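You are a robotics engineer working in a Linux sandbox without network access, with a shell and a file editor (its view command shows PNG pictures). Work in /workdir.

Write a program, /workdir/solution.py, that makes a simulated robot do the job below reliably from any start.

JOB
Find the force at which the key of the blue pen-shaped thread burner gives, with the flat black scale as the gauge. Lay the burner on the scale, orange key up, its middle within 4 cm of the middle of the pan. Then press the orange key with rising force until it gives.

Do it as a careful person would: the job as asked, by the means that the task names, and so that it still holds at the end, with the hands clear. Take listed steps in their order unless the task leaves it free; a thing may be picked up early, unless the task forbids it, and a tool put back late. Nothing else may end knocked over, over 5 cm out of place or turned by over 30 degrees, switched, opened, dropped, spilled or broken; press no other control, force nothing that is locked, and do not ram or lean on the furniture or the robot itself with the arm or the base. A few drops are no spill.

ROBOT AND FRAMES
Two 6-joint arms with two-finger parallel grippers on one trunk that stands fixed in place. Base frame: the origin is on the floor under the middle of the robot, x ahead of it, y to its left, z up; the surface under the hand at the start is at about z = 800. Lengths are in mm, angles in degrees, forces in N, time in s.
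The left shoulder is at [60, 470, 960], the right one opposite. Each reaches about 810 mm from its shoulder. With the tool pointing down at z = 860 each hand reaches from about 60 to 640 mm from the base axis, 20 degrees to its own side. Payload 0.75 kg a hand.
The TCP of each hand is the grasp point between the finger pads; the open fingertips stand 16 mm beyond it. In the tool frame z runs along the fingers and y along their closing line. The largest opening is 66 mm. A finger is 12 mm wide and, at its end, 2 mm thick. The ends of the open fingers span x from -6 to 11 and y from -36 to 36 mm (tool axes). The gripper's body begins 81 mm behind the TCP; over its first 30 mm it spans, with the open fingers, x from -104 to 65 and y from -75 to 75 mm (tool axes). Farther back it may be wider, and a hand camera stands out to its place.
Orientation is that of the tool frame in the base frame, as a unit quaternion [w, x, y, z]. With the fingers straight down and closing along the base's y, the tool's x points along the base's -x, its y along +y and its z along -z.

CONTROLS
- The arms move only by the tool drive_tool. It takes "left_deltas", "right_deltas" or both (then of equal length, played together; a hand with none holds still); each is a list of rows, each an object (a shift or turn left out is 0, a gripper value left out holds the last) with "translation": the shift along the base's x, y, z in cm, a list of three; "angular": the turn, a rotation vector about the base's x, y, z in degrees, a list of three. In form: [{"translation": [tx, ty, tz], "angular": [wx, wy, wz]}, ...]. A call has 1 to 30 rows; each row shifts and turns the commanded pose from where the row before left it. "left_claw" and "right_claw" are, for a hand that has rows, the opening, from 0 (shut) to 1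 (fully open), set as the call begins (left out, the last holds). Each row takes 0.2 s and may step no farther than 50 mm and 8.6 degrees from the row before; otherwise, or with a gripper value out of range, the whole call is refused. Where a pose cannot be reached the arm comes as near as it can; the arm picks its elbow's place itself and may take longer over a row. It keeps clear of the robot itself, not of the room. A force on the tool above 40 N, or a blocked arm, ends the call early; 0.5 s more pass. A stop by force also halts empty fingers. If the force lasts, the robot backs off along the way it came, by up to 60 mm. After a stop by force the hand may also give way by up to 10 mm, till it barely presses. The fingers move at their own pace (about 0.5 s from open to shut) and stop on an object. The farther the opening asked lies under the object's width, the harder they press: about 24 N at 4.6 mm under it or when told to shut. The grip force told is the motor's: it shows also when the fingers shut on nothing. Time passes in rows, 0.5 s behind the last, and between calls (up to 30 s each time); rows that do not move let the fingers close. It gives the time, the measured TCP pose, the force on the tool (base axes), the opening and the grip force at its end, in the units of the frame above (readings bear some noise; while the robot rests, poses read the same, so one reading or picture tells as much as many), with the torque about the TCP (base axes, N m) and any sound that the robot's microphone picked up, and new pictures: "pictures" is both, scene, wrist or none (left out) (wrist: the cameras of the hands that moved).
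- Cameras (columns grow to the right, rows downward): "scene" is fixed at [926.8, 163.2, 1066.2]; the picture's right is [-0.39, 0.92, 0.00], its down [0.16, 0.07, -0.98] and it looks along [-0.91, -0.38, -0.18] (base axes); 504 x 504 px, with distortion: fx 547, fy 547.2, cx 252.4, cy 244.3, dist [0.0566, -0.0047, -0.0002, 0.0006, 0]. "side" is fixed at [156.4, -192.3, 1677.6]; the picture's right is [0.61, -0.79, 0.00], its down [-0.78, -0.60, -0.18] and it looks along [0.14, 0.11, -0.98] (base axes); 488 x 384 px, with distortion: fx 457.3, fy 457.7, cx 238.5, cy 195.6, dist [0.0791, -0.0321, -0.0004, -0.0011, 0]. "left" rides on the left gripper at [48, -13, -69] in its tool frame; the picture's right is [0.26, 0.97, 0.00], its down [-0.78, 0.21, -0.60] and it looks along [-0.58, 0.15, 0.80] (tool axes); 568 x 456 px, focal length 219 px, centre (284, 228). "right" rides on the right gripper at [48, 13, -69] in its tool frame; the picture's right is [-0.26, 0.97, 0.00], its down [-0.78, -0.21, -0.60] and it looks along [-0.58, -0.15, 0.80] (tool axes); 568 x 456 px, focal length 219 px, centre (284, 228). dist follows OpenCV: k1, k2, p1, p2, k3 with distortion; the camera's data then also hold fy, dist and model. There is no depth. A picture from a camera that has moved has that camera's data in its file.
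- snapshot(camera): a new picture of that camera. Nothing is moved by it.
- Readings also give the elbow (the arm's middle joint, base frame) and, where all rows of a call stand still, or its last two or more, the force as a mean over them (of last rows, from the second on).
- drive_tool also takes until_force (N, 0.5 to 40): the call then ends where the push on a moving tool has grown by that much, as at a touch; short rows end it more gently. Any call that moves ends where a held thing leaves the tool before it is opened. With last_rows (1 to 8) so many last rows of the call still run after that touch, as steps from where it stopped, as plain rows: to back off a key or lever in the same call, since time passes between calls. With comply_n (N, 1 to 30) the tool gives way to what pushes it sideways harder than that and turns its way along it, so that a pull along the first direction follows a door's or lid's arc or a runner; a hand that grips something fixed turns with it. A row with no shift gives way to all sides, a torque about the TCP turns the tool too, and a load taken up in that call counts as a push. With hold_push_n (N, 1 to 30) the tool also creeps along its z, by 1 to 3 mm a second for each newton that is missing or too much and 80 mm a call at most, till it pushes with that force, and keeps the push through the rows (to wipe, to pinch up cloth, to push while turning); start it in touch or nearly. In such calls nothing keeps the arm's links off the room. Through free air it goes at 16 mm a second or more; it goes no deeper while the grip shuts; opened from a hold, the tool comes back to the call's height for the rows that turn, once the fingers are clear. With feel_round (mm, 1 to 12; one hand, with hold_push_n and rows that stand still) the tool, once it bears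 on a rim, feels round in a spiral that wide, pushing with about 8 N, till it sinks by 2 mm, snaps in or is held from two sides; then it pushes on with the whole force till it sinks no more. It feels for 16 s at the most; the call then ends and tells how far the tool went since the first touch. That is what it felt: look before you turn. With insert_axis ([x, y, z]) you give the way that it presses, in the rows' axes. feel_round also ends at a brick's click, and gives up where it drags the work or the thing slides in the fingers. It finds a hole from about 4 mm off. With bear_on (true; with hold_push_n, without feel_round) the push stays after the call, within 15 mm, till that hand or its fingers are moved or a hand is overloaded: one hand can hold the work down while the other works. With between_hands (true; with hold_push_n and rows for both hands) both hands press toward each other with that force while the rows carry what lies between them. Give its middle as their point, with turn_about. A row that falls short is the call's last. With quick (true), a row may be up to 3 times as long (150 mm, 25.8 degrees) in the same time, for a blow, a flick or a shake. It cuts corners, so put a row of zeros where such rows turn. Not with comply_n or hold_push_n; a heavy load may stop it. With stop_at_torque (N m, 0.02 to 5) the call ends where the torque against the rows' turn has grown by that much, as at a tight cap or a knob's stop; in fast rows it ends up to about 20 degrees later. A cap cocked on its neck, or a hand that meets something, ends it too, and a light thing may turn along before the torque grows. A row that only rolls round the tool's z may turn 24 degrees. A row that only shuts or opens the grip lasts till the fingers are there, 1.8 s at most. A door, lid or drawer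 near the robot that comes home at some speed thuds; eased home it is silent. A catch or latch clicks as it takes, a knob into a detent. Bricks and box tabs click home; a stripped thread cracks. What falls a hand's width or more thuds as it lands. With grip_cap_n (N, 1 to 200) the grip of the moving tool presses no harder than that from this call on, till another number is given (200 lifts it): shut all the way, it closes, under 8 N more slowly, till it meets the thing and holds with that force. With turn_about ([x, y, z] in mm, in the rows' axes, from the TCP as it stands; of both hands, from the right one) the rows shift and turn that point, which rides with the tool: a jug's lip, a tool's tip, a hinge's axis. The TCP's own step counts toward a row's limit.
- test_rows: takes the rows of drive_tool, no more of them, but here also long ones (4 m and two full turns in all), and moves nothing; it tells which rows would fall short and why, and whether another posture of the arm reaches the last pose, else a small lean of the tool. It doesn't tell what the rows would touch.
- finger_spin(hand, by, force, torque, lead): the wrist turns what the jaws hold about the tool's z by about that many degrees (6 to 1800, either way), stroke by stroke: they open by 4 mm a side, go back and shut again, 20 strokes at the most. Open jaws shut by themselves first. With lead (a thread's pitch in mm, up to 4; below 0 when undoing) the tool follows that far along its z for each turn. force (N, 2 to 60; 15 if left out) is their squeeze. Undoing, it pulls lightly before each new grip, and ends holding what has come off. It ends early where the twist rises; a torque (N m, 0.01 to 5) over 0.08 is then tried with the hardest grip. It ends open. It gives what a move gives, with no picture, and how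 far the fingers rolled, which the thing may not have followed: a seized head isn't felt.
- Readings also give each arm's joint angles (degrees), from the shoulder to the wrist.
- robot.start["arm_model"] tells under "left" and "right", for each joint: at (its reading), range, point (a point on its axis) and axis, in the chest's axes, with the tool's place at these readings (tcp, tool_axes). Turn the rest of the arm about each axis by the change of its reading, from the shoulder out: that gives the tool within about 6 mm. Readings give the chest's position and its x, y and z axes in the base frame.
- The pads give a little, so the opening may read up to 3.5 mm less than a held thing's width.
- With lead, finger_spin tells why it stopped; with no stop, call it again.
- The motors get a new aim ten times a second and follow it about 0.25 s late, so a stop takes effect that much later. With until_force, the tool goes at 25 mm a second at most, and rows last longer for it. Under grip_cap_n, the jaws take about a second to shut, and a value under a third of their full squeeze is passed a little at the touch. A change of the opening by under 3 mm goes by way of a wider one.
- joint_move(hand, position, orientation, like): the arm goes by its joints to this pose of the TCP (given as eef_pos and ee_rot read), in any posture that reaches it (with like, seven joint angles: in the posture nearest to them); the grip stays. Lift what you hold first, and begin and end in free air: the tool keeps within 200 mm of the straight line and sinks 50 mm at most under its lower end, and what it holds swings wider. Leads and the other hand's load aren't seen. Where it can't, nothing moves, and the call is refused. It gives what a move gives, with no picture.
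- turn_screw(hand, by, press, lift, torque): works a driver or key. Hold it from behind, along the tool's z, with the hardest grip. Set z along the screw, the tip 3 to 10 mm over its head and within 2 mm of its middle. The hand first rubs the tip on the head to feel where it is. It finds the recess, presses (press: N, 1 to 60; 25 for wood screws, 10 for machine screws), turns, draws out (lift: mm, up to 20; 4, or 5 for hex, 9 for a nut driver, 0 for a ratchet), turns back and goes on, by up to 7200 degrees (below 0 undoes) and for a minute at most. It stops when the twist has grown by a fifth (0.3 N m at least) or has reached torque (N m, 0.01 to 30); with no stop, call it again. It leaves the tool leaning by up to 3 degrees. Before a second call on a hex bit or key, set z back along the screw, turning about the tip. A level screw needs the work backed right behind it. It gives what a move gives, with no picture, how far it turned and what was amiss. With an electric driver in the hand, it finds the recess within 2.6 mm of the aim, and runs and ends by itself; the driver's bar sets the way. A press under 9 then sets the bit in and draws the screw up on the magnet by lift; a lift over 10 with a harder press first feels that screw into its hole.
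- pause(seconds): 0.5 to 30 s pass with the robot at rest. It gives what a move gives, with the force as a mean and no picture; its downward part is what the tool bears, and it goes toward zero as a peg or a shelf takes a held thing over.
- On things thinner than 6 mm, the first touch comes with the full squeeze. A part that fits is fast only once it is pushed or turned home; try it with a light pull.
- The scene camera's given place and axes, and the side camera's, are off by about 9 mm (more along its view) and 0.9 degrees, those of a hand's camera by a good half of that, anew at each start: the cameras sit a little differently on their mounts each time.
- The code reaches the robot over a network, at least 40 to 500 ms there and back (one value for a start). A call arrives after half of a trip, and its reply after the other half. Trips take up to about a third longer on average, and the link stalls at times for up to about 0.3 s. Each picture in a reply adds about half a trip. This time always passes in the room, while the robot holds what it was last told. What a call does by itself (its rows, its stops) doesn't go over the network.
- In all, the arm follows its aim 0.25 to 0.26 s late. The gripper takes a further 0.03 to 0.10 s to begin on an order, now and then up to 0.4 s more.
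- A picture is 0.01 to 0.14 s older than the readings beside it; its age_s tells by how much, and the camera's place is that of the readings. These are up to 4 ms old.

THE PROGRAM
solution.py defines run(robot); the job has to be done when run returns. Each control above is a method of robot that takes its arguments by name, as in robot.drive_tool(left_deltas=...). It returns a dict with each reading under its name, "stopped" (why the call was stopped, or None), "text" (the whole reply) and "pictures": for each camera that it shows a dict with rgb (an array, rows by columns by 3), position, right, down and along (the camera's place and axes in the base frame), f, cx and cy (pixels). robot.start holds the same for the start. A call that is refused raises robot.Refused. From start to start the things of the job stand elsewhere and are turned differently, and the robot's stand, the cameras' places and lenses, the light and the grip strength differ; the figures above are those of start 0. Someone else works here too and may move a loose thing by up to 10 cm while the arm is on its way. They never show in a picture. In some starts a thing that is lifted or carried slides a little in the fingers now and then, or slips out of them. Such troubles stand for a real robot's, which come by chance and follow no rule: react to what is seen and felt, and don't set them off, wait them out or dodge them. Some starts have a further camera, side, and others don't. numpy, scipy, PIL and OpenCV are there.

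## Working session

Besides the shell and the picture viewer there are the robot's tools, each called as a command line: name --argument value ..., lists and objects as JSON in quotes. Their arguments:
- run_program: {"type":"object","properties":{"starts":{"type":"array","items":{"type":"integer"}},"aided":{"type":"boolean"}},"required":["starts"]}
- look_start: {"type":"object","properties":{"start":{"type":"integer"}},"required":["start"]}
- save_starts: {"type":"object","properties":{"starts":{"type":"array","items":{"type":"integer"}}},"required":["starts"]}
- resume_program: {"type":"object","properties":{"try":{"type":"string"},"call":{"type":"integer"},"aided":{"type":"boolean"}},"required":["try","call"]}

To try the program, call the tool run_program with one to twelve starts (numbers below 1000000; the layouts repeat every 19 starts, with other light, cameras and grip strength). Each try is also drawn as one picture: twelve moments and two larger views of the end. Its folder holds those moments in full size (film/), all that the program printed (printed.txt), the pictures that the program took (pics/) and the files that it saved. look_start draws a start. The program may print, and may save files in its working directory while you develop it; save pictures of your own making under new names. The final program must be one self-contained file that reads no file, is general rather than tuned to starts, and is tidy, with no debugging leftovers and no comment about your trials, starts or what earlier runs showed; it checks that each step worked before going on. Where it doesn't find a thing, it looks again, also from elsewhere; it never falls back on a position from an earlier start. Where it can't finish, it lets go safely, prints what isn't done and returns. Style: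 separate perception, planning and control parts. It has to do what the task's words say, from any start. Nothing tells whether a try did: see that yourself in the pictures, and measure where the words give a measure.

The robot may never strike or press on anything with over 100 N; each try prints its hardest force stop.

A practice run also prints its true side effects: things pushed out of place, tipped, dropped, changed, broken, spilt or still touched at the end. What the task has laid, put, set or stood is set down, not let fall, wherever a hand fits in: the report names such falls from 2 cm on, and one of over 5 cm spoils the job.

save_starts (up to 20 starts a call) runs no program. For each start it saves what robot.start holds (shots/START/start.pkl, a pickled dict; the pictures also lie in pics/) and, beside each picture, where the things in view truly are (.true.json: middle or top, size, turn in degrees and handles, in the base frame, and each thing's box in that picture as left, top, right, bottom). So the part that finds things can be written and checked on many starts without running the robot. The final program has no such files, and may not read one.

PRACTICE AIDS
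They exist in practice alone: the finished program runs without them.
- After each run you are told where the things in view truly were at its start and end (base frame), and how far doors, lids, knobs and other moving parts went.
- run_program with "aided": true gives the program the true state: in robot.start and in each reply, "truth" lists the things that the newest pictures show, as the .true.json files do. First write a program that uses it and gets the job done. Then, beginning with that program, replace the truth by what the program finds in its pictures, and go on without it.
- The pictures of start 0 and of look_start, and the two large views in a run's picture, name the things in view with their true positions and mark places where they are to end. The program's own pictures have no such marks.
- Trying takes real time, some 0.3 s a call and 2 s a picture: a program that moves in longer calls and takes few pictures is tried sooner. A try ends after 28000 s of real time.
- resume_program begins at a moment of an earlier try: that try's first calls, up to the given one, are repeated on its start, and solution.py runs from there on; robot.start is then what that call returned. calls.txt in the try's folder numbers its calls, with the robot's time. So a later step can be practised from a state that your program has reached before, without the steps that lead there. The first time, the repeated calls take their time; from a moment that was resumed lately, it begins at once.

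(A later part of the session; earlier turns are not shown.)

```bash
cd /workdir; wc -l src/*; cat dev/build.sh; cat src/10_head* src/20_camera* src/30_fit*
```

```text
  109 src/10_head.py
  175 src/20_camera.py
  104 src/30_fit.py
  144 src/40_burner.py
   98 src/50_scale.py
   35 src/55_table.py
  208 src/60_plan.py
  116 src/70_arm.py
  400 src/80_job.py
 1389 total
#!/bin/sh
cd /workdir; cat src/[1-9]*.py > solution.py; [ "$1" = final ] || cat dev/trace.py >> solution.py; python -c "import ast;ast.parse(open('solution.py').read())" && wc -l solution.py
"""Finds the force at which the thread burner's key gives, with the scale as the gauge.

The burner is laid on the middle of the pan. Its key is then pressed with shut fingertips in
small steps, while the same hand's camera reads the display, until the key clicks.

Lengths are in mm, angles in degrees, and places are in the base frame unless said otherwise.
"""
import itertools
from contextlib import suppress
from dataclasses import dataclass
from functools import cached_property

import cv2
import numpy as np
from scipy.ndimage import distance_transform_edt, gaussian_filter, map_coordinates
from scipy.optimize import least_squares
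from scipy.spatial.transform import Rotation

HANDS = ("left", "right")
UP, LEVEL = np.array([0.0, 0.0, 1.0]), np.array([1.0, 1.0, 0.0])
TABLE_Z = 800.0

# Fingers, in the tool frame.
TIP_MIDDLE = np.array([3.7, 0.0, 16.0])
FULL_GAP = 66.0

# The burner: origin at its middle, x toward its nose, z through its key.
BURNER_HALF = 9.05
BURNER_REAR, BURNER_FRONT, BURNER_END = -69.5, 28.7, 69.5
KEY_TOP = np.array([14.7, 0.0, 12.7])
GRIP_X, CONE_X = -14.0, 37.0

# The scale: origin at the middle of its display, x toward the pan, y to the reader's left.
SCALE_HEIGHT = 18.0
DISPLAY_HALF = np.array([12.1, 30.1])
PAN_MIDDLE = np.array([104.0, 0.0, 0.0])
SCALE_SPAN = np.array([[-24.0, -85.0], [196.0, 85.0]])
PAN_SPAN = np.array([[14.0, -85.0], [196.0, 85.0]])


class Disturbed(Exception):
    """A step did not go as planned; it can be tried again after a new look."""


class GiveUp(Exception):
    """The job cannot be finished; the text says why."""


# ======================================================================================
# Geometry
# ======================================================================================

def turn(vector):
    """Rotation matrix of a rotation vector in degrees."""
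    return Rotation.from_rotvec(vector, degrees=True).as_matrix()


def turn_vector(matrix):
    return Rotation.from_matrix(matrix).as_rotvec(degrees=True)


def wrap(angle):
    return (angle + 180.0) % 360.0 - 180.0


def bearing(vector):
    return float(np.degrees(np.arctan2(vector[1], vector[0])))


def flat_distance(a, b):
    return float(np.hypot(a[0] - b[0], a[1] - b[1]))


@dataclass
class Pose:
    """A frame: its axes as the columns of a matrix, and its origin."""
    axes: np.ndarray
    origin: np.ndarray

    def point(self, local):
        return np.asarray(local, float) @ self.axes.T + self.origin

    def local(self, point):
        return (np.asarray(point, float) - self.origin) @ self.axes

    def __matmul__(self, other):
        return Pose(self.axes @ other.axes, self.point(other.origin))

    def inverse(self):
        return Pose(self.axes.T, -self.origin @ self.axes)

    @property
    def heading(self):
        return bearing(self.axes[:, 0])

    @property
    def pitch(self):
        """Slope of the own x axis."""
        return float(np.degrees(np.arcsin(self.axes[2, 0])))

    @property
    def roll(self):
        """Turn about the own x axis, away from z up."""
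        return float(np.degrees(np.arctan2(self.axes[2, 1], self.axes[2, 2])))


def lying(origin, heading, roll=0.0):
    return Pose(turn(UP * heading) @ turn([roll, 0, 0]), np.array(origin, float))


# ======================================================================================
# Perception: the hand cameras
# ======================================================================================

def nominal_mount(hand):
    """A hand camera's nominal pose in the tool frame (axes: right, down, along)."""
    side = 1.0 if hand == "left" else -1.0
    rows = [[0.256 * side, 0.967, 0.0], [-0.776, 0.206 * side, -0.596], [-0.577, 0.153 * side, 0.803]]
    return Pose(Rotation.from_matrix(np.transpose(rows)).as_matrix(), np.array([47.7, -12.5 * side, -70.0]))


def to_pixels(picture, in_camera):
    centre = np.array([picture["cx"], picture["cy"]]) - 0.5
    return in_camera[..., :2] / np.maximum(in_camera[..., 2:], 1.0) * picture["f"] + centre


def sample(image, pixels):
    return map_coordinates(image, [pixels[..., 1], pixels[..., 0]], order=1, mode="nearest")


def find_edges(image, pixels, normals, reach):
    """Along each normal, the place where the image falls most steeply, and by how much per pixel."""
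    steps = np.arange(-reach, reach + 0.01, 0.25)
    line = pixels[:, None] + steps[None, :, None] * normals[:, None]
    fall = sample(image, line - 0.75 * normals[:, None]) - sample(image, line + 0.75 * normals[:, None])
    best = np.argmax(fall * (1.0 - 0.3 * (steps / reach) ** 2), axis=1)
    return pixels + steps[best, None] * normals, fall[np.arange(len(best)), best] / 1.5


def finger_ridges(gap, side, back):
    """A finger's ridges near-outer, near-inner, far-inner and far-outer, `back` behind its tip."""
    outer, inner = gap / 2 + 0.3 + 0.44 * back, gap / 2 - 0.15 + 0.095 * back
    near, far = 8.7 + 0.2 * back, -1.3 - 0.35 * back
    return np.array([[near, side * outer, 16.0 - back], [near, side * inner, 16.0 - back],
                     [far, side * inner, 15.0 - back], [far, side * outer, 15.0 - back]])


def finger_outline(gap):
    """Points on the outline of the open fingertips, and the direction of the outline at each."""
    points, directions = [], []
    for side in (-1, 1):
        tip, root = finger_ridges(gap, side, 0.0), finger_ridges(gap, side, 22.0)
        for start, end, shares in ((root[0], tip[0], np.linspace(0.0, 0.92, 14)),
                                   (tip[0], tip[2], np.linspace(0.25, 0.75, 6)),
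                                   (tip[2], root[2], np.linspace(0.08, 1.0, 14))):
            points.append(start + shares[:, None] * (end - start))
            directions.append(np.tile(side * (end - start) / np.linalg.norm(end - start), (len(shares), 1)))
    return np.vstack(points), np.vstack(directions)


def finger_normals(picture, mount, gap):
    """The pixels of the fingertips' outline as a camera on this mount sees it, and the outward normals."""
    points, directions = finger_outline(gap)
    pixels = to_pixels(picture, mount.local(points))
    along = to_pixels(picture, mount.local(points + directions)) - pixels
    normals = np.column_stack([-along[:, 1], along[:, 0]])
    return pixels, normals / np.linalg.norm(normals, axis=1, keepdims=True)


def likely_mount_shifts(picture, light, nominal, gap):
    """A few distinct shifts of the camera at which the fingertips' outline has dark within and light without."""
    across = np.arange(-13.0, 13.1, 1.25)
    shifts = np.array(list(itertools.product(across, across, np.arange(-24.0, 24.1, 3.0))))
    pixels = to_pixels(picture, nominal.local(finger_outline(gap)[0])[None] - shifts[:, None])
    normals = finger_normals(picture, nominal, gap)[1]
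    contrast = np.log(sample(light, pixels + 3.0 * normals) / sample(light, pixels - 3.0 * normals))
    score = np.clip(contrast, -0.3, 0.4).mean(axis=1)
    for _ in range(3):
        best = shifts[np.argmax(score)]
        score[np.linalg.norm(shifts - best, axis=1) < 5.0] = -1.0
        yield best


def refine_mount(picture, light, nominal, gap, shift):
    """Fits the camera's mount to the fingertips' edges; returns the share met of the worse finger, and the mount."""
    points, error = finger_outline(gap)[0], np.r_[shift, 0.0, 0.0, 0.0]
    spread = np.array([4.0, 4.0, 8.0, 0.4, 0.4, 0.4])

    def mount_of(trial):
        return nominal @ Pose(turn(trial[3:]), trial[:3])

    for reach in (5.0, 3.0, 2.0):
        pixels, normals = finger_normals(picture, mount_of(error), gap)
        edges, fall = find_edges(-light, pixels, normals, reach)
        weight = np.clip(fall / 5.0, 0.0, 1.0)

        def misses(trial):
            return ((to_pixels(picture, mount_of(trial).local(points)) - edges) * normals).sum(axis=1)

        error = least_squares(lambda trial: np.r_[weight * misses(trial) / 0.3, trial / spread],
                              error, loss="soft_l1").x
    return float(((np.abs(misses(error)) < 1.0) & (fall > 1.5)).reshape(2, -1).mean(axis=1).min()), mount_of(error)


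def calibrate_mount(hand, picture, gap):
    """Where the camera truly sits on the hand, from its view of the open fingertips: how sure, and the mount."""
    nominal, light = nominal_mount(hand), gaussian_filter(picture["rgb"].mean(axis=2), 0.8) + 8.0
    return max((refine_mount(picture, light, nominal, gap, shift)
                for shift in likely_mount_shifts(picture, light, nominal, gap)), key=lambda fit: fit[0])


def grey_of(picture):
    """The camera's colour cast: the colour that most of the lit picture has, at unit brightness."""
    pixels = picture["rgb"][::3, ::3].reshape(-1, 3).astype(float)
    level = pixels.mean(axis=1)
    lit = pixels[(level > np.percentile(level, 40)) & (level < 235)]
    return np.median(lit / lit.mean(axis=1, keepdims=True), axis=0)


class View:
    """One picture of a hand camera, with its pose and with the colours that tell things apart."""

    def __init__(self, picture, tool, mount, gap, grey):
        self.picture, self.tool, self.gap = picture, tool, gap
        self.camera = tool @ mount
        balanced = np.minimum(picture["rgb"] / grey, 255.0 / grey.max())    # glare stays white
        self.rgb = cv2.GaussianBlur(balanced.astype(np.float32), (0, 0), 0.7)

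    def project(self, points):
        return to_pixels(self.picture, self.camera.local(points))

    def on_level(self, pixels, z):
        """Where the rays through these pixels meet the level z."""
        centre = np.array([self.picture["cx"], self.picture["cy"]]) - 0.5
        flat = (np.asarray(pixels, float) - centre) / self.picture["f"]
        rays = np.concatenate([flat, np.ones_like(flat[..., :1])], axis=-1) @ self.camera.axes.T
        return self.camera.origin + rays * (z - self.camera.origin[2]) / np.minimum(rays[..., 2:], -1e-3)

    def shows(self, pixels):
        """Which pixels lie in the picture and are not hidden by a finger."""
        rows, columns = self.fingers.shape
        inside = np.all((pixels > 2) & (pixels < [columns - 3, rows - 3]), axis=-1)
        return inside & (sample(self.fingers, pixels) < 0.5)

    @cached_property
    def fingers(self):
        mask = np.zeros(self.rgb.shape[:2], np.uint8)
        for side in (-1, 1):
            corners = np.vstack([finger_ridges(self.gap, side, back) for back in (0.0, 62.0)])
            outline = cv2.convexHull(np.round(self.project(self.tool.point(corners))).astype(np.int32))
            cv2.fillConvexPoly(mask, outline, 1)
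        return cv2.dilate(mask, np.ones((7, 7), np.uint8)).astype(np.float32)

    @cached_property
    def light(self):
        return self.rgb.mean(axis=2)

    @cached_property
    def blue(self):
        red, _, blue = np.moveaxis(self.rgb, 2, 0)
        return np.maximum(1.7 * (blue - red) / (blue + red + 150.0), -0.04)

    @cached_property
    def orange(self):
        red, _, blue = np.moveaxis(self.rgb, 2, 0)
        return 1.4 * (red - blue) / (red + blue + 150.0)

    @cached_property
    def white(self):
        return self.rgb.min(axis=2) / 255.0

    @cached_property
    def green(self):
        red, green, blue = np.moveaxis(self.rgb, 2, 0)
        return (green - (red + blue) / 2) / 200.0

    @cached_property
    def screen(self):
        return self.green + 0.15 * self.light / 255.0

    @cached_property
    def sharp(self):
        return self.picture["rgb"].mean(axis=2)


# ======================================================================================
# Perception: fitting a model's outline to a picture
# ======================================================================================

@dataclass
class Part:
    """A convex part of a model, the colour that marks it and the least step at its edge."""
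    corners: np.ndarray
    colour: str
    step: float


def rounded_box(low, high, radius):
    """Points on a box with rounded edges."""
    directions = np.array([d for d in itertools.product((0, 1, 2), repeat=3) if max(d) == 2], float)
    directions /= np.linalg.norm(directions, axis=1, keepdims=True)
    middle, half = np.add(low, high) / 2, np.subtract(high, low) / 2 - radius
    return np.vstack([middle + np.multiply(signs, half + radius * directions)
                      for signs in itertools.product((-1, 1), repeat=3)])


def rod(*rings):
    """Points on a body of revolution about x; each ring is (x, radius)."""
    angles = np.linspace(0.0, 2 * np.pi, 20, endpoint=False)
    return np.vstack([np.column_stack([np.full(20, x), r * np.cos(angles), r * np.sin(angles)]) for x, r in rings])


def silhouette(view, pose, part):
    """The corners that make up a part's outline, and their pixels, anticlockwise."""
    pixels = view.project(pose.point(part.corners)).astype(np.float32)
    order = cv2.convexHull(pixels, returnPoints=False)[:, 0]
    return part.corners[order], pixels[order].astype(float)


def inside(outline, pixels, margin):
    """Which pixels lie within a convex outline that is widened by the margin."""
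    sides = np.roll(outline, -1, axis=0) - outline
    normals = np.column_stack([sides[:, 1], -sides[:, 0]])
    normals /= np.maximum(np.linalg.norm(normals, axis=1, keepdims=True), 1e-9)
    return (((pixels[:, None] - outline[None]) * normals).sum(axis=2) < margin).all(axis=1)


def outline_points(view, pose, part):
    """Evenly spread model points on a part's outline, their pixels and the outward normals."""
    corners, pixels = silhouette(view, pose, part)
    sides = np.roll(pixels, -1, axis=0) - pixels
    lengths = np.maximum(np.linalg.norm(sides, axis=1), 1e-6)
    ends = np.cumsum(lengths)
    places = np.linspace(0.0, ends[-1], int(np.clip(ends[-1] / 2.5, 16, 160)), endpoint=False)
    side = np.searchsorted(ends, places, side="right")
    share = 1.0 - (ends[side] - places) / lengths[side]
    points = corners[side] + share[:, None] * (np.roll(corners, -1, axis=0) - corners)[side]
    normals = np.column_stack([sides[side, 1], -sides[side, 0]]) / lengths[side, None]
    return points, view.project(pose.point(points)), normals


def fit_outline(view, guess, edges_of, reaches, shift_spread, tilt_spread):
    """The pose near the guess at which a model's outline meets the edges in the picture.

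    edges_of(view, pose) lists (part, points, pixels, normals) of the outline that should show.
    Returns the pose and the share of that outline that was met.
    """
    spread = np.array([shift_spread] * 3 + [tilt_spread, tilt_spread, 15.0])
    change, met = np.zeros(6), 0.0

    def pose_of(trial):
        return Pose(turn(trial[3:]) @ guess.axes, guess.origin + trial[:3])

    for reach in reaches:
        found = []
        for part, points, pixels, normals in edges_of(view, pose_of(change)):
            if len(points):
                edges, fall = find_edges(getattr(view, part.colour), pixels, normals, reach)
                found.append((points, edges, normals, np.clip(fall / part.step - 0.5, 0.0, 1.0)))
        if sum(len(entry[0]) for entry in found) < 12:
            return guess, 0.0
        points, edges, normals, weight = (np.concatenate(column) for column in zip(*found))

        def misses(trial):
            return ((view.project(pose_of(trial).point(points)) - edges) * normals).sum(axis=1)

        change = least_squares(lambda trial: np.r_[weight * misses(trial) / max(0.8, reach / 3), trial / spread],
                               change, loss="soft_l1", max_nfev=12).x
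        met = float(np.mean((np.abs(misses(change)) < 1.3) & (weight > 0.3)))
    return pose_of(change), met


def blobs(mask, least):
    """The pixels of each patch of a mask, largest patch first."""
    count, labels, stats, _ = cv2.connectedComponentsWithStats(mask.astype(np.uint8))
    for label in sorted(range(1, count), key=lambda k: -stats[k, cv2.CC_STAT_AREA]):
        if stats[label, cv2.CC_STAT_AREA] >= least:
            yield np.argwhere(labels == label)[:, ::-1].astype(float)


def footprint(view, pixels, z):
    """Middle, heading, length and width of the box round a patch that lies at the level z."""
    points = view.on_level(pixels, z)[:, :2].astype(np.float32)
    middle, (length, width), angle = cv2.minAreaRect(points)
    if width > length:
        length, width, angle = width, length, angle + 90.0
    return np.array([*middle, z]), angle, length, width
```

```bash
cd /workdir; cat src/50_scale* src/55_table*
```

```text
# ======================================================================================
# Perception: the scale and its display
# ======================================================================================

DISPLAY = Part(np.array([[sx * DISPLAY_HALF[0], sy * DISPLAY_HALF[1], 0.0] for sx in (-1, 1) for sy in (-1, 1)]),
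               "screen", 0.008)
GREEN_LEAST, LEGIBLE = 0.025, 0.8

# The display's type, 0 to 9 and g. Measures of the type are in ems.
TYPE = """\
.......... .......... .......... .......... .......... .......... .......... .......... .......... .......... ..+++..++.
..+####+.. ...+##+... ..+####+.. ..+####+.. .....+##+. .+#######. ..++###+.. .########. ..+####+.. ..+####... .+#######.
.+##+###.. .++###+... .+######+. .+##+###+. ....+###+. .+##+++++. .+######+. .########. .+##++##+. .+##+###.. +##+.+###.
.##+..##+. .+#+##+... +##+..###. .##+..+##. ....####+. .+#+...... .+#+..+++. ......+#+. .##+..+##. +##+..##+. ##+...+##.
+##+..+##. .+..##+... .++...+##. ......+##. ...##+##+. .+#+...... +##....... ......##.. .##+..+##. +##...+##. ##+...+##.
+##...+##. ....##+... ......##+. .....+##+. ..+#++##+. .###+##+.. +##++++... .....##+.. .+##..##+. +##...+##. ##+...+##.
+##...+##. ....##+... .....+##+. ...+###+.. ..##..##+. .########. +#######+. ....+##... ..+####+.. +##+..+##. ###...+##.
+##...+##. ....##+... ....###+.. ...+####+. .+#...##+. .+++..+##. +##+..###. ....##+... .+##++##+. .########. +##+.+###.
+##...+##. ....##+... ..+###.... ......+##. +#+..+##+. .......##+ +##...+##. ...+##.... +##+..+##. ..+++++##. .###++###.
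+##+..+##. ....##+... ..##+..... ......+##+ #########+ .......##+ +##...+##. ...##+.... +##...+##+ ......+#+. ..+++.+##.
.##+..##+. ....##+... .+##...... +##+..+##+ ++++++##++ .##+..+##. .##+..+#+. ...##+.... +##+..+##+ .++...##+. ......+#+.
.+##++##.. .+++###+++ +#######+. .#######+. ......##.. .+###+##+. .+##++##+. ..+##..... .###++##+. .###+###.. +##+.+##+.
..+###+... .+#######+ +########. ..+####+.. ......##.. ..+####+.. ..+###++.. ..+##..... ..+####+.. ..+###+... .+#####+..
.......... .......... .......... .......... .......... .......... .......... .......... .......... .......... .........."""
DOT, DIGIT_WIDTH, UNIT_WIDTH = 0.056, 0.556, 0.889
DOTS = DOT * np.array([(column - 4.5, row - 6.5) for row in range(14) for column in range(10)])
NUDGES = DOT * np.array(list(itertools.product(np.arange(-1.5, 1.6, 0.5), repeat=2)))


def pattern(patches):
    """Glyph patches without their shading, at unit length."""
    plane = np.column_stack([np.ones(len(DOTS)), DOTS])
    rest = patches - patches @ np.linalg.pinv(plane).T @ plane.T
    return rest / np.maximum(np.linalg.norm(rest, axis=-1, keepdims=True), 1e-6)


def glyph_patterns():
    ink = np.array([[[".+#".index(dot) for dot in word] for word in line.split()] for line in TYPE.splitlines()], float)
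    return pattern(gaussian_filter(ink.swapaxes(0, 1), (0.0, 0.6, 0.6)).reshape(11, -1))


GLYPHS = glyph_patterns()


def decipher(view, scale):
    """How well the likeliest number fits the display, from 0 to 1, and that number."""
    grams, best = 0, 0.0
    for count in (1, 2, 3, 4):
        width = DIGIT_WIDTH * count + UNIT_WIDTH
        em = min(21.6, 51.6 / width)
        cells = np.array([(DIGIT_WIDTH * (k + 0.5) - width / 2, -0.105) for k in range(count)]
                         + [(width / 2 - 0.305, 0.08)])
        right, down = np.moveaxis(em * (cells[:, None, None] + NUDGES[:, None] + DOTS), -1, 0)
        pixels = view.project(scale.point(np.stack([-down, -right, 0.0 * down], axis=-1)))
        if view.shows(pixels[:, len(NUDGES) // 2]).mean(axis=1).min() < 0.9:
            continue
        likeness = (pattern(-sample(view.sharp, pixels)) @ GLYPHS.T).max(axis=1)
        digits = likeness[:-1, :10]
        worst = min(digits.max(axis=1).min(), likeness[-1, 10])
        if worst > best:
            grams, best = int("".join(map(str, digits.argmax(axis=1)))), worst
    return best, grams


def read_display(view, scale):
    """The grams that the display shows, or None if it cannot be read."""
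    likeness, grams = decipher(view, scale)
    return grams if likeness > LEGIBLE else None


def display_edges(view, pose):
    points, pixels, normals = outline_points(view, pose, DISPLAY)
    clear = view.shows(pixels) & (np.abs(np.abs(points[:, :2]) - DISPLAY_HALF).max(axis=1) > 1.5)
    return [(DISPLAY, points[clear], pixels[clear], normals[clear])]


def track_scale(view, expected):
    """The scale's pose if its display is legible within a few millimetres of where it is expected, else None."""
    pose, met = fit_outline(view, expected, display_edges, (9.0, 5.0, 2.5), 10.0, 3.0)
    return pose if met > 0.6 and read_display(view, pose) is not None else None


def find_scale(view):
    """The scale's pose, from its pale green display and the way that the text on it runs; or None."""
    mask = cv2.morphologyEx(((view.green > GREEN_LEAST) & (view.light > 70)).astype(np.uint8),
                            cv2.MORPH_OPEN, np.ones((2, 2), np.uint8))
    mask = cv2.morphologyEx(mask, cv2.MORPH_CLOSE, np.ones((5, 5), np.uint8))
    for patch in itertools.islice(blobs(mask, 120), 12):
        middle, heading, length, width = footprint(view, patch, TABLE_Z + SCALE_HEIGHT)
        if not (40.0 < length < 85.0 and 17.0 < width < 40.0):
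            continue
        pose, met = fit_outline(view, lying(middle, heading + 90.0), display_edges, (12.0, 8.0, 5.0, 2.5), 14.0, 3.0)
        pose = max(pose, pose @ lying([0, 0, 0], 180.0), key=lambda way: decipher(view, way))
        if met > 0.7 and read_display(view, pose) is not None:
            return pose
    return None


# ======================================================================================
# Perception: free room on the table
# ======================================================================================

def over_scale(points, scale, margin=0.0):
    local = scale.local(points)[..., :2]
    return ((local > SCALE_SPAN[0] - margin) & (local < SCALE_SPAN[1] + margin)).all(axis=-1)


def room_on_pan(points, scale):
    """How far these points are inside the part of the scale's top that has neither display nor button."""
    local = scale.local(points)[..., :2]
    return np.minimum(local - PAN_SPAN[0], PAN_SPAN[1] - local).min(axis=-1)


class FreeRoom:
    """How far each spot of the table near the burner is from other things, edges and unseen parts."""
    CELL, CORNER, CELLS = 2.0, np.array([140.0, -260.0]), (190, 260)

    def __init__(self, view, burner, scale):
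        places = self.CORNER + self.CELL * np.moveaxis(np.indices(self.CELLS), 0, -1)
        places = np.dstack([places, np.full(self.CELLS, burner.origin[2] - BURNER_HALF)])
        pixels = view.project(places)
        colours = np.log(np.dstack([sample(view.rgb[..., k], pixels) for k in range(3)]) + 20.0)
        detail = gaussian_filter(colours, (1, 1, 0)) - gaussian_filter(colours, (5, 5, 0))
        taken = np.linalg.norm(detail, axis=-1) > 0.2
        taken &= ~(np.abs(burner.local(places)[..., :2]) < [BURNER_END + 12.0, BURNER_HALF + 20.0]).all(axis=-1)
        taken |= over_scale(places, scale) | ~view.shows(pixels)
        self.distance = self.CELL * distance_transform_edt(~taken)

    def at(self, points):
        cells = (points[..., :2] - self.CORNER) / self.CELL
        return map_coordinates(self.distance, np.moveaxis(cells, -1, 0), order=1)
```

```bash
cd /workdir; cat src/40_burner* src/60_plan*
```

```text
# ======================================================================================
# Perception: the burner
# ======================================================================================

BARREL = Part(rounded_box([BURNER_REAR, -BURNER_HALF, -BURNER_HALF], [BURNER_FRONT, BURNER_HALF, BURNER_HALF], 5.4),
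              "blue", 0.02)
KEY = Part(rounded_box([6.85, -4.9, 8.0], [22.55, 4.9, KEY_TOP[2]], 1.0), "orange", 0.05)
CONE = Part(rod((27.8, 8.6), (47.5, 5.1)), "white", 0.025)
FERRULE = Part(rod((47.5, 4.1), (54.5, 4.1)), "orange", 0.03)
BLUE_LEAST, ORANGE_LEAST = 0.09, 0.16
CONE_LIT, CONE_SHADED = 1.3, 0.4    # the cone's least brightness, as a share of the barrel's
KEY_POINTS = np.array(list(itertools.product(np.linspace(9.0, 20.5, 5), (-3.5, 0.0, 3.5), (10.2, 11.2, 12.2))))
SIGHT = 450.0


def key_faces_camera(view, pose):
    return pose.local(view.camera.origin)[2] > KEY_TOP[2]


def burner_edges(view, pose):
    barrel, key, cone, ferrule = (silhouette(view, pose, part)[1] for part in (BARREL, KEY, CONE, FERRULE))
    key_shows = key_faces_camera(view, pose)
    edges = []
    for part, covers in ((BARREL, [cone, key] if key_shows else [cone]), (KEY, [] if key_shows else [barrel]),
                         (CONE, [barrel, ferrule]), (FERRULE, [cone])):
        points, pixels, normals = outline_points(view, pose, part)
        clear = view.shows(pixels)
        for cover in covers:
            clear &= ~inside(cover, pixels, 1.5)
        edges.append((part, points[clear], pixels[clear], normals[clear]))
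    return edges


def key_evidence(view, pose):
    """Whether the key shows where the pose puts it: from 1 (wholly) by 0 (it would be hidden) to -1 (missing)."""
    here, behind = (view.project(pose.point(KEY_POINTS - [back, 0.0, 0.0])) for back in (0.0, 20.0))
    clear = view.shows(here)
    if not key_faces_camera(view, pose):
        clear &= ~inside(silhouette(view, pose, BARREL)[1], here, 0.5)
    least = np.maximum(sample(view.orange, behind) + 0.08, ORANGE_LEAST)
    return float(np.mean(clear * np.sign(sample(view.orange, here) - least)))


def rolled(pose, roll):
    return pose @ lying([0.0, 0.0, 0.0], 0.0, roll)


def roll_to_key(view, pose):
    """The barrel looks the same on each flat: the further roll that puts the key where it is seen."""
    return max((0.0, 90.0, -90.0, 180.0), key=lambda roll: key_evidence(view, rolled(pose, roll)) + 0.15 * (roll == 0))


def colour_share(view, points, image, least):
    """The share of the points in view that have a colour, or None if too few are in view."""
    pixels = view.project(points)
    pixels = pixels[view.shows(pixels)]
    return float(np.mean(sample(image, pixels) > least)) if len(pixels) >= 3 else None


def colours_agree(view, pose, cone_brightness):
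    """Whether barrel, cone and key have their colours where the pose puts them."""
    def line(low, high, y, z):
        return np.column_stack([np.linspace(low, high, 8), np.full(8, y), np.full(8, z)])

    flanks = np.vstack([line(-50.0, -5.0, y, z) for y, z in ((4, 4), (-4, 4), (4, -4), (-4, -4))])
    blue = colour_share(view, pose.point(flanks), view.blue, BLUE_LEAST * 0.7)
    barrel_white = np.median(sample(view.white, view.project(pose.point(flanks))))
    white = colour_share(view, pose.point(line(38.0, 44.0, 0, 0)), view.white - cone_brightness * barrel_white, 0.0)
    front_seen = key_evidence(view, pose) > 0.2 if white is None else white > 0.5
    return front_seen and (blue is None or blue > 0.5) and roll_to_key(view, pose) == 0.0


def lies_as(burner, before, leeway):
    return (max(flat_distance(burner.origin, before.origin), abs(burner.origin[2] - before.origin[2])) < leeway
            and abs(wrap(burner.heading - before.heading)) < 15.0 and abs(wrap(burner.roll - before.roll)) < 45.0)


def track_burner(view, expected, leeway):
    """The burner's pose if it lies about as expected, else None. A farther fit must be clearly better to count."""
    best, least_met = None, 0.6
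    for shift in sorted(itertools.product((0.0, 8.0, -8.0), (0.0, 8.0, -8.0), [0.0]), key=np.linalg.norm):
        guess = Pose(expected.axes, expected.origin + shift)
        pose, met = fit_outline(view, guess, burner_edges, (7.0, 4.0, 2.5), 6.0, 3.0)
        if met > least_met and lies_as(pose, expected, leeway) and colours_agree(view, pose, CONE_SHADED):
            best, least_met = pose, met + 0.15
        if least_met > 0.95:
            break
    return best


def track_held_burner(view, expected):
    """The burner's pose between the fingers, also where it has slid or swung in them; or None."""
    slides = sorted(itertools.product((0.0, 12.0, -12.0), (0.0, -6.0), (0.0, 15.0, -15.0, 30.0, -30.0)),
                    key=np.linalg.norm)
    grip = Pose(np.eye(3), np.array([GRIP_X, 0.0, 0.0]))
    for along, down, swing in slides:
        guess = expected @ grip @ Pose(turn([0.0, swing, 0.0]), np.array([along, 0.0, down])) @ grip.inverse()
        pose, met = fit_outline(view, guess, burner_edges, (12.0, 7.0, 4.0, 2.5), 6.0, 4.0)
        if met > 0.7 and colours_agree(view, pose, CONE_SHADED):
            return pose
    return None


def burner_guesses(view, patch, rest_z):
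    """Poses that a blue patch may stand for: either way round, and placed by its key or by its front end."""
    blue = sample(view.blue, patch)
    patch = patch[blue > 0.5 * np.median(blue)]
    middle, heading, length, width = footprint(view, patch, rest_z + BURNER_HALF)
    if not (25.0 < length < 140.0 and 10.0 < width < 45.0) or flat_distance(middle, view.camera.origin) > SIGHT:
        return
    outline = cv2.convexHull(patch.astype(np.float32))[:, 0].astype(float)
    keys = [spot.mean(axis=0) for spot in blobs(view.orange > ORANGE_LEAST, 6)]
    keys = [view.on_level(spot, middle[2] + BURNER_HALF) for spot in keys if inside(outline, spot[None], 5.0)[0]]
    for way in (heading, heading + 180.0):
        pose = lying(middle, way)
        by_key = [pose.local(key)[0] - KEY_TOP[0] for key in keys[:1]]
        for shift in by_key + [length / 2 - BURNER_FRONT - 3.0]:
            if length / 2 - KEY_TOP[0] - shift < 25.0:
                yield lying(pose.point([shift, 0.0, 0.0]), way)


def find_burner(view, likely_roll=0.0):
    """The burner's pose, wherever in the picture it lies and however it is rolled; or None."""
    def fit(guess):
        return fit_outline(view, guess, burner_edges, (10.0, 7.0, 4.0, 2.5), 14.0, 4.0)

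    mask = cv2.morphologyEx((view.blue > BLUE_LEAST).astype(np.uint8), cv2.MORPH_CLOSE, np.ones((5, 5), np.uint8))
    best, best_score = None, 0.0
    for patch, rest_z in itertools.product(itertools.islice(blobs(mask, 120), 5), (TABLE_Z, TABLE_Z + SCALE_HEIGHT)):
        for guess in burner_guesses(view, patch, rest_z):
            pose, met = fit(rolled(guess, likely_roll))
            if further := roll_to_key(view, lying(pose.origin, pose.heading, likely_roll)):
                pose, met = fit(rolled(guess, likely_roll + further))
            score = met + min(key_evidence(view, pose), 0.3)
            if met > 0.65 and score > best_score and colours_agree(view, pose, CONE_LIT):
                best, best_score = pose, score
                if score > 1.15:
                    return pose
    return best


def key_is_up(pose):
    return pose.axes[2, 2] > 0.94


# ======================================================================================
# Planning: what the arms can do
# ======================================================================================

SIDE = {"left": 1.0, "right": -1.0}
LINK_LENGTH, HAND_LENGTH = 303.0, 216.0     # shoulder to elbow, elbow to wrist; wrist to fingertips
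ARM_LENGTH, SAG = 592.0, 20.0               # the longest stretch asked for; how far a command may lie over the tool
REACH = 568.0                               # from the shoulder, measured level, with the fingers pointing down
BEND_RANGE, WRIST_RANGE = 122.0, 171.0
FINGERS_DOWN = np.diag([1.0, -1.0, -1.0])
GRIPPER_BODY = np.array([[x, side * y, -97.0] for side in (-1, 1)       # its corners, from the fingertips
                         for x, y in ((-104.0, 40.0), (-35.0, 75.0), (35.0, 75.0), (65.0, 40.0))])


def other(hand):
    return HANDS[1 - HANDS.index(hand)]


def shoulder(hand):
    return np.array([60.0, 470.0 * SIDE[hand], 960.0])


def stretch(hand, point):
    return flat_distance(point, shoulder(hand))


def nearest_hand(point):
    return min(HANDS, key=lambda hand: stretch(hand, point))


def tool_axes(heading, tilt=0.0):
    """Fingers down, the camera on the side of the heading, and the hand tilted about the heading."""
    return turn(UP * heading) @ turn([tilt, 0.0, 0.0]) @ FINGERS_DOWN


def wrist_from_shoulder(hand, tip, axes):
    return tip - HAND_LENGTH * axes[:, 2] + SAG * UP - shoulder(hand)


def within_reach(hand, tip, axes):
    """The nearest place at the same height that the fingertips reach with the tool so turned."""
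    wrist = wrist_from_shoulder(hand, np.asarray(tip, float), axes)
    share = min(1.0, np.sqrt(ARM_LENGTH ** 2 - wrist[2] ** 2) / np.linalg.norm(wrist[:2]))
    return tip - (1.0 - share) * wrist * LEVEL


def arm_to_spare(hand, tip, axes):
    """The least that the arm's length (mm) and the wrist's joints (degrees) have to spare in this pose."""
    wrist = wrist_from_shoulder(hand, tip, axes)
    length = np.linalg.norm(wrist)
    dip = np.degrees(np.arccos(min(length / (2 * LINK_LENGTH), 1.0)) - np.arcsin(wrist[2] / length))
    forearm = turn(UP * bearing(wrist)) @ turn([0.0, dip, 0.0])
    _, bend, roll = Rotation.from_matrix(forearm.T @ axes @ turn([0.0, -90.0, 0.0])).as_euler("XYX", degrees=True)
    return min(ARM_LENGTH - length, BEND_RANGE - bend, WRIST_RANGE - abs(roll))


def wrist_angle(hand, point, heading):
    return wrap(heading - 180.0 - bearing(point - shoulder(hand)))


def twist_between(hand, start, start_heading, end, end_heading):
    """The turn about the vertical from one heading to another, the way round and as far as the wrist allows."""
    swing = wrap(bearing(end - shoulder(hand)) - bearing(start - shoulder(hand)))
    now, then = wrist_angle(hand, start, start_heading), wrist_angle(hand, end, end_heading)
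    if abs(wrap(then - now)) < 18.0:
        then = now + wrap(then - now)
    return swing + float(np.clip(then, -WRIST_RANGE, WRIST_RANGE)) - now


# ======================================================================================
# Planning: where the burner goes
# ======================================================================================

OFF_MIDDLE_PLANNED, OFF_MIDDLE_GOOD, OFF_MIDDLE_ALLOWED = 24.0, 29.0, 34.0
ROLL_TILTS = (30.0, -35.0)      # from the one to the other, the barrel passes its balance between two flats
BARREL_LINE = np.array([[x, 0.0, 0.0] for x in np.linspace(-55.0, 20.0, 6)])
BURNER_LINE = np.array([[x, 0.0, 0.0] for x in np.linspace(BURNER_REAR, BURNER_END - 10.0, 9)])
FINGER_PLACES = np.array([[GRIP_X, y, 0.0] for y in (-20.0, 20.0)])
UNDERSIDE = np.array([[BURNER_REAR + 4.0, 0.0, BURNER_HALF], [BURNER_FRONT - 4.0, 0.0, BURNER_HALF],
                      [BURNER_END, 0.0, 1.0]])      # places along the axis, and the radius at each


def grip_point(burner, x=GRIP_X):
    return burner.point([x, 0.0, 0.0])


def underside(burner):
    """The height of the burner's lowest point."""
    return float((burner.point(UNDERSIDE * LEVEL)[:, 2] - UNDERSIDE[:, 2]).min())


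def off_middle(burner, scale):
    return flat_distance(burner.origin, scale.point(PAN_MIDDLE))


def room_to_lie_on_pan(burner, scale):
    level = lying(burner.origin, burner.heading)
    return float(room_on_pan(level.point(np.vstack([BARREL_LINE, FINGER_PLACES])), scale).min())


def over_level_ground(burner, scale):
    """Whether the burner is wholly over the pan or wholly beside the scale."""
    return room_to_lie_on_pan(burner, scale) > 0.0 or not over_scale(burner.point(BURNER_LINE), scale, 12.0).any()


def sidestep(burner, scale, x, gap):
    """The shift of the open hand that lets a finger down between the scale and a burner that lies close beside it."""
    grip, across = grip_point(burner, x), lying(UP, burner.heading).axes[:, 1]
    blocked = [over_scale(grip + side * (gap / 2 + 14.0) * across, scale) for side in (-1, 1)]
    beside = not over_scale(grip, scale, -12.0)
    return beside * (int(blocked[0]) - int(blocked[1])) * (gap / 2 - BURNER_HALF - 2.5) * across


def laid_well(burner, scale, allowed=OFF_MIDDLE_ALLOWED):
    """Whether the burner lies key up near the middle of the pan, where a hand reaches its key."""
    key = burner.point(KEY_TOP)
    return (key_is_up(burner) and off_middle(burner, scale) < allowed
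            and stretch(nearest_hand(key), key) < REACH + 12.0)


def gauge_heading(hand, tip, scale):
    """The heading at which a hand at this place on the pan sees the display, between finger and picture's edge."""
    angle = np.interp(flat_distance(scale.origin, tip), (60.0, 100.0, 135.0), (60.0, 81.0, 91.0))
    return bearing(scale.origin - tip) + SIDE[hand] * angle


def carrying_hand(burner, scale):
    """Of the hands that reach the burner, the one nearer to the pan."""
    grip = grip_point(burner)
    able = [hand for hand in HANDS if stretch(hand, grip) < REACH + 8.0] or [nearest_hand(grip)]
    return min(able, key=lambda hand: stretch(hand, scale.point(PAN_MIDDLE)))


def plan_final_place(hand, scale):
    """The pose nearest the pan's middle at which this hand can lay the burner, in the scale's frame; or None."""
    middle = scale.point(PAN_MIDDLE + [-6.0, 0.0, BURNER_HALF])
    homeward = (shoulder(hand) - middle) * LEVEL / stretch(hand, middle)
    for pull in np.arange(0.0, OFF_MIDDLE_PLANNED, 2.0):
        place = lying(middle + pull * homeward, gauge_heading(hand, middle, scale))
        place = lying(place.origin, gauge_heading(hand, grip_point(place), scale))
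        key = place.point(KEY_TOP)
        if (off_middle(place, scale) < OFF_MIDDLE_PLANNED and stretch(hand, grip_point(place)) < REACH
                and stretch(nearest_hand(key), key) < REACH + 4.0):
            return scale.inverse() @ place
    return None


def rolling_tilts(burner):
    """The hand's tilts at gripping and at letting go that bring the key a quarter turn nearer to the top."""
    return np.copysign(1.0, burner.roll) * np.array(ROLL_TILTS)


def room_to_roll(hand, burner, scale):
    """The least margin with which this hand can roll the burner where it lies, on the pan.

    The tilted gripper hangs low, so it must keep off the things that stand behind the scale.
    """
    margins = [room_to_lie_on_pan(burner, scale) - 10.0]
    for tilt in rolling_tilts(burner):
        tips = Pose(tool_axes(burner.heading, tilt), grip_point(burner, CONE_X))
        body = scale.local(tips.point(GRIPPER_BODY))
        margins.append(arm_to_spare(hand, tips.origin, tips.axes))
        margins.append(SCALE_SPAN[1, 0] + 40.0 - body[body[:, 2] < 90.0, 0].max(initial=0.0))
    return min(margins)


def rolling_hand(burner, scale):
    """The hand that can roll the burner where it lies, or None."""
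    hand = max(HANDS, key=lambda each: room_to_roll(each, burner, scale))
    return hand if room_to_roll(hand, burner, scale) > 0.0 else None


def plan_rolling_place(hand, burner, scale):
    """A pose on the pan to which this hand can take the burner to be rolled, in the scale's frame; or None."""
    shifts = np.array(list(itertools.product(range(-48, 1, 12), range(-36, 37, 12), [BURNER_HALF])))
    for shift in sorted(shifts, key=np.linalg.norm):
        places = [lying(PAN_MIDDLE + shift, heading, burner.roll) for heading in range(-180, 180, 10)]
        margins = [room_to_roll(hand, scale @ place, scale) if stretch(hand, grip_point(scale @ place)) < REACH else 0.0
                   for place in places]
        if max(margins) > 12.0:
            return places[int(np.argmax(margins))]
    return None


def plan_passing_place(hand, burner, scale, room):
    """The freest pose on the table or on the pan, in reach of both hands, at which to pass the burner on; or None."""
    best, best_score = None, 0.0
    for x, y, heading in itertools.product(range(260, 380, 6), range(-60, 61, 6), range(-180, 180, 15)):
        grip = np.array([x, y, burner.origin[2]])
        longest = max(stretch(each, grip) for each in HANDS)
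        if longest < REACH - 4.0 and all(abs(wrist_angle(each, grip, heading)) < WRIST_RANGE - 8.0 for each in HANDS):
            place = lying(grip, heading) @ lying([-GRIP_X, 0.0, 0.0], 0.0)
            on_table = room.at(place.point(np.vstack([BURNER_LINE, FINGER_PLACES]))).min() - BURNER_HALF
            free = max(on_table, room_to_lie_on_pan(place, scale) - 4.0)
            score = min(free, 25.0) + 0.1 * (REACH - longest) + 0.01 * (180.0 - abs(wrap(heading - burner.heading)))
            if free > 4.0 and score > best_score:
                best, best_score = place, score
    return best


def lookouts(near):
    """Places whose views cover the table twice over, the nearer part first; they begin over a likely spot, if any."""
    places = [] if near is None else [np.array([near[0] - 10.0, near[1], 960.0])]
    for (ahead, z), rows in itertools.product(((0.0, 1020.0), (25.0, 980.0)), ((260, 200, 320), (380, 440, 500))):
        places += [np.array([x + ahead, y, z]) for y in (-120, 120, -400, 400) for x in rows]
    return places
```

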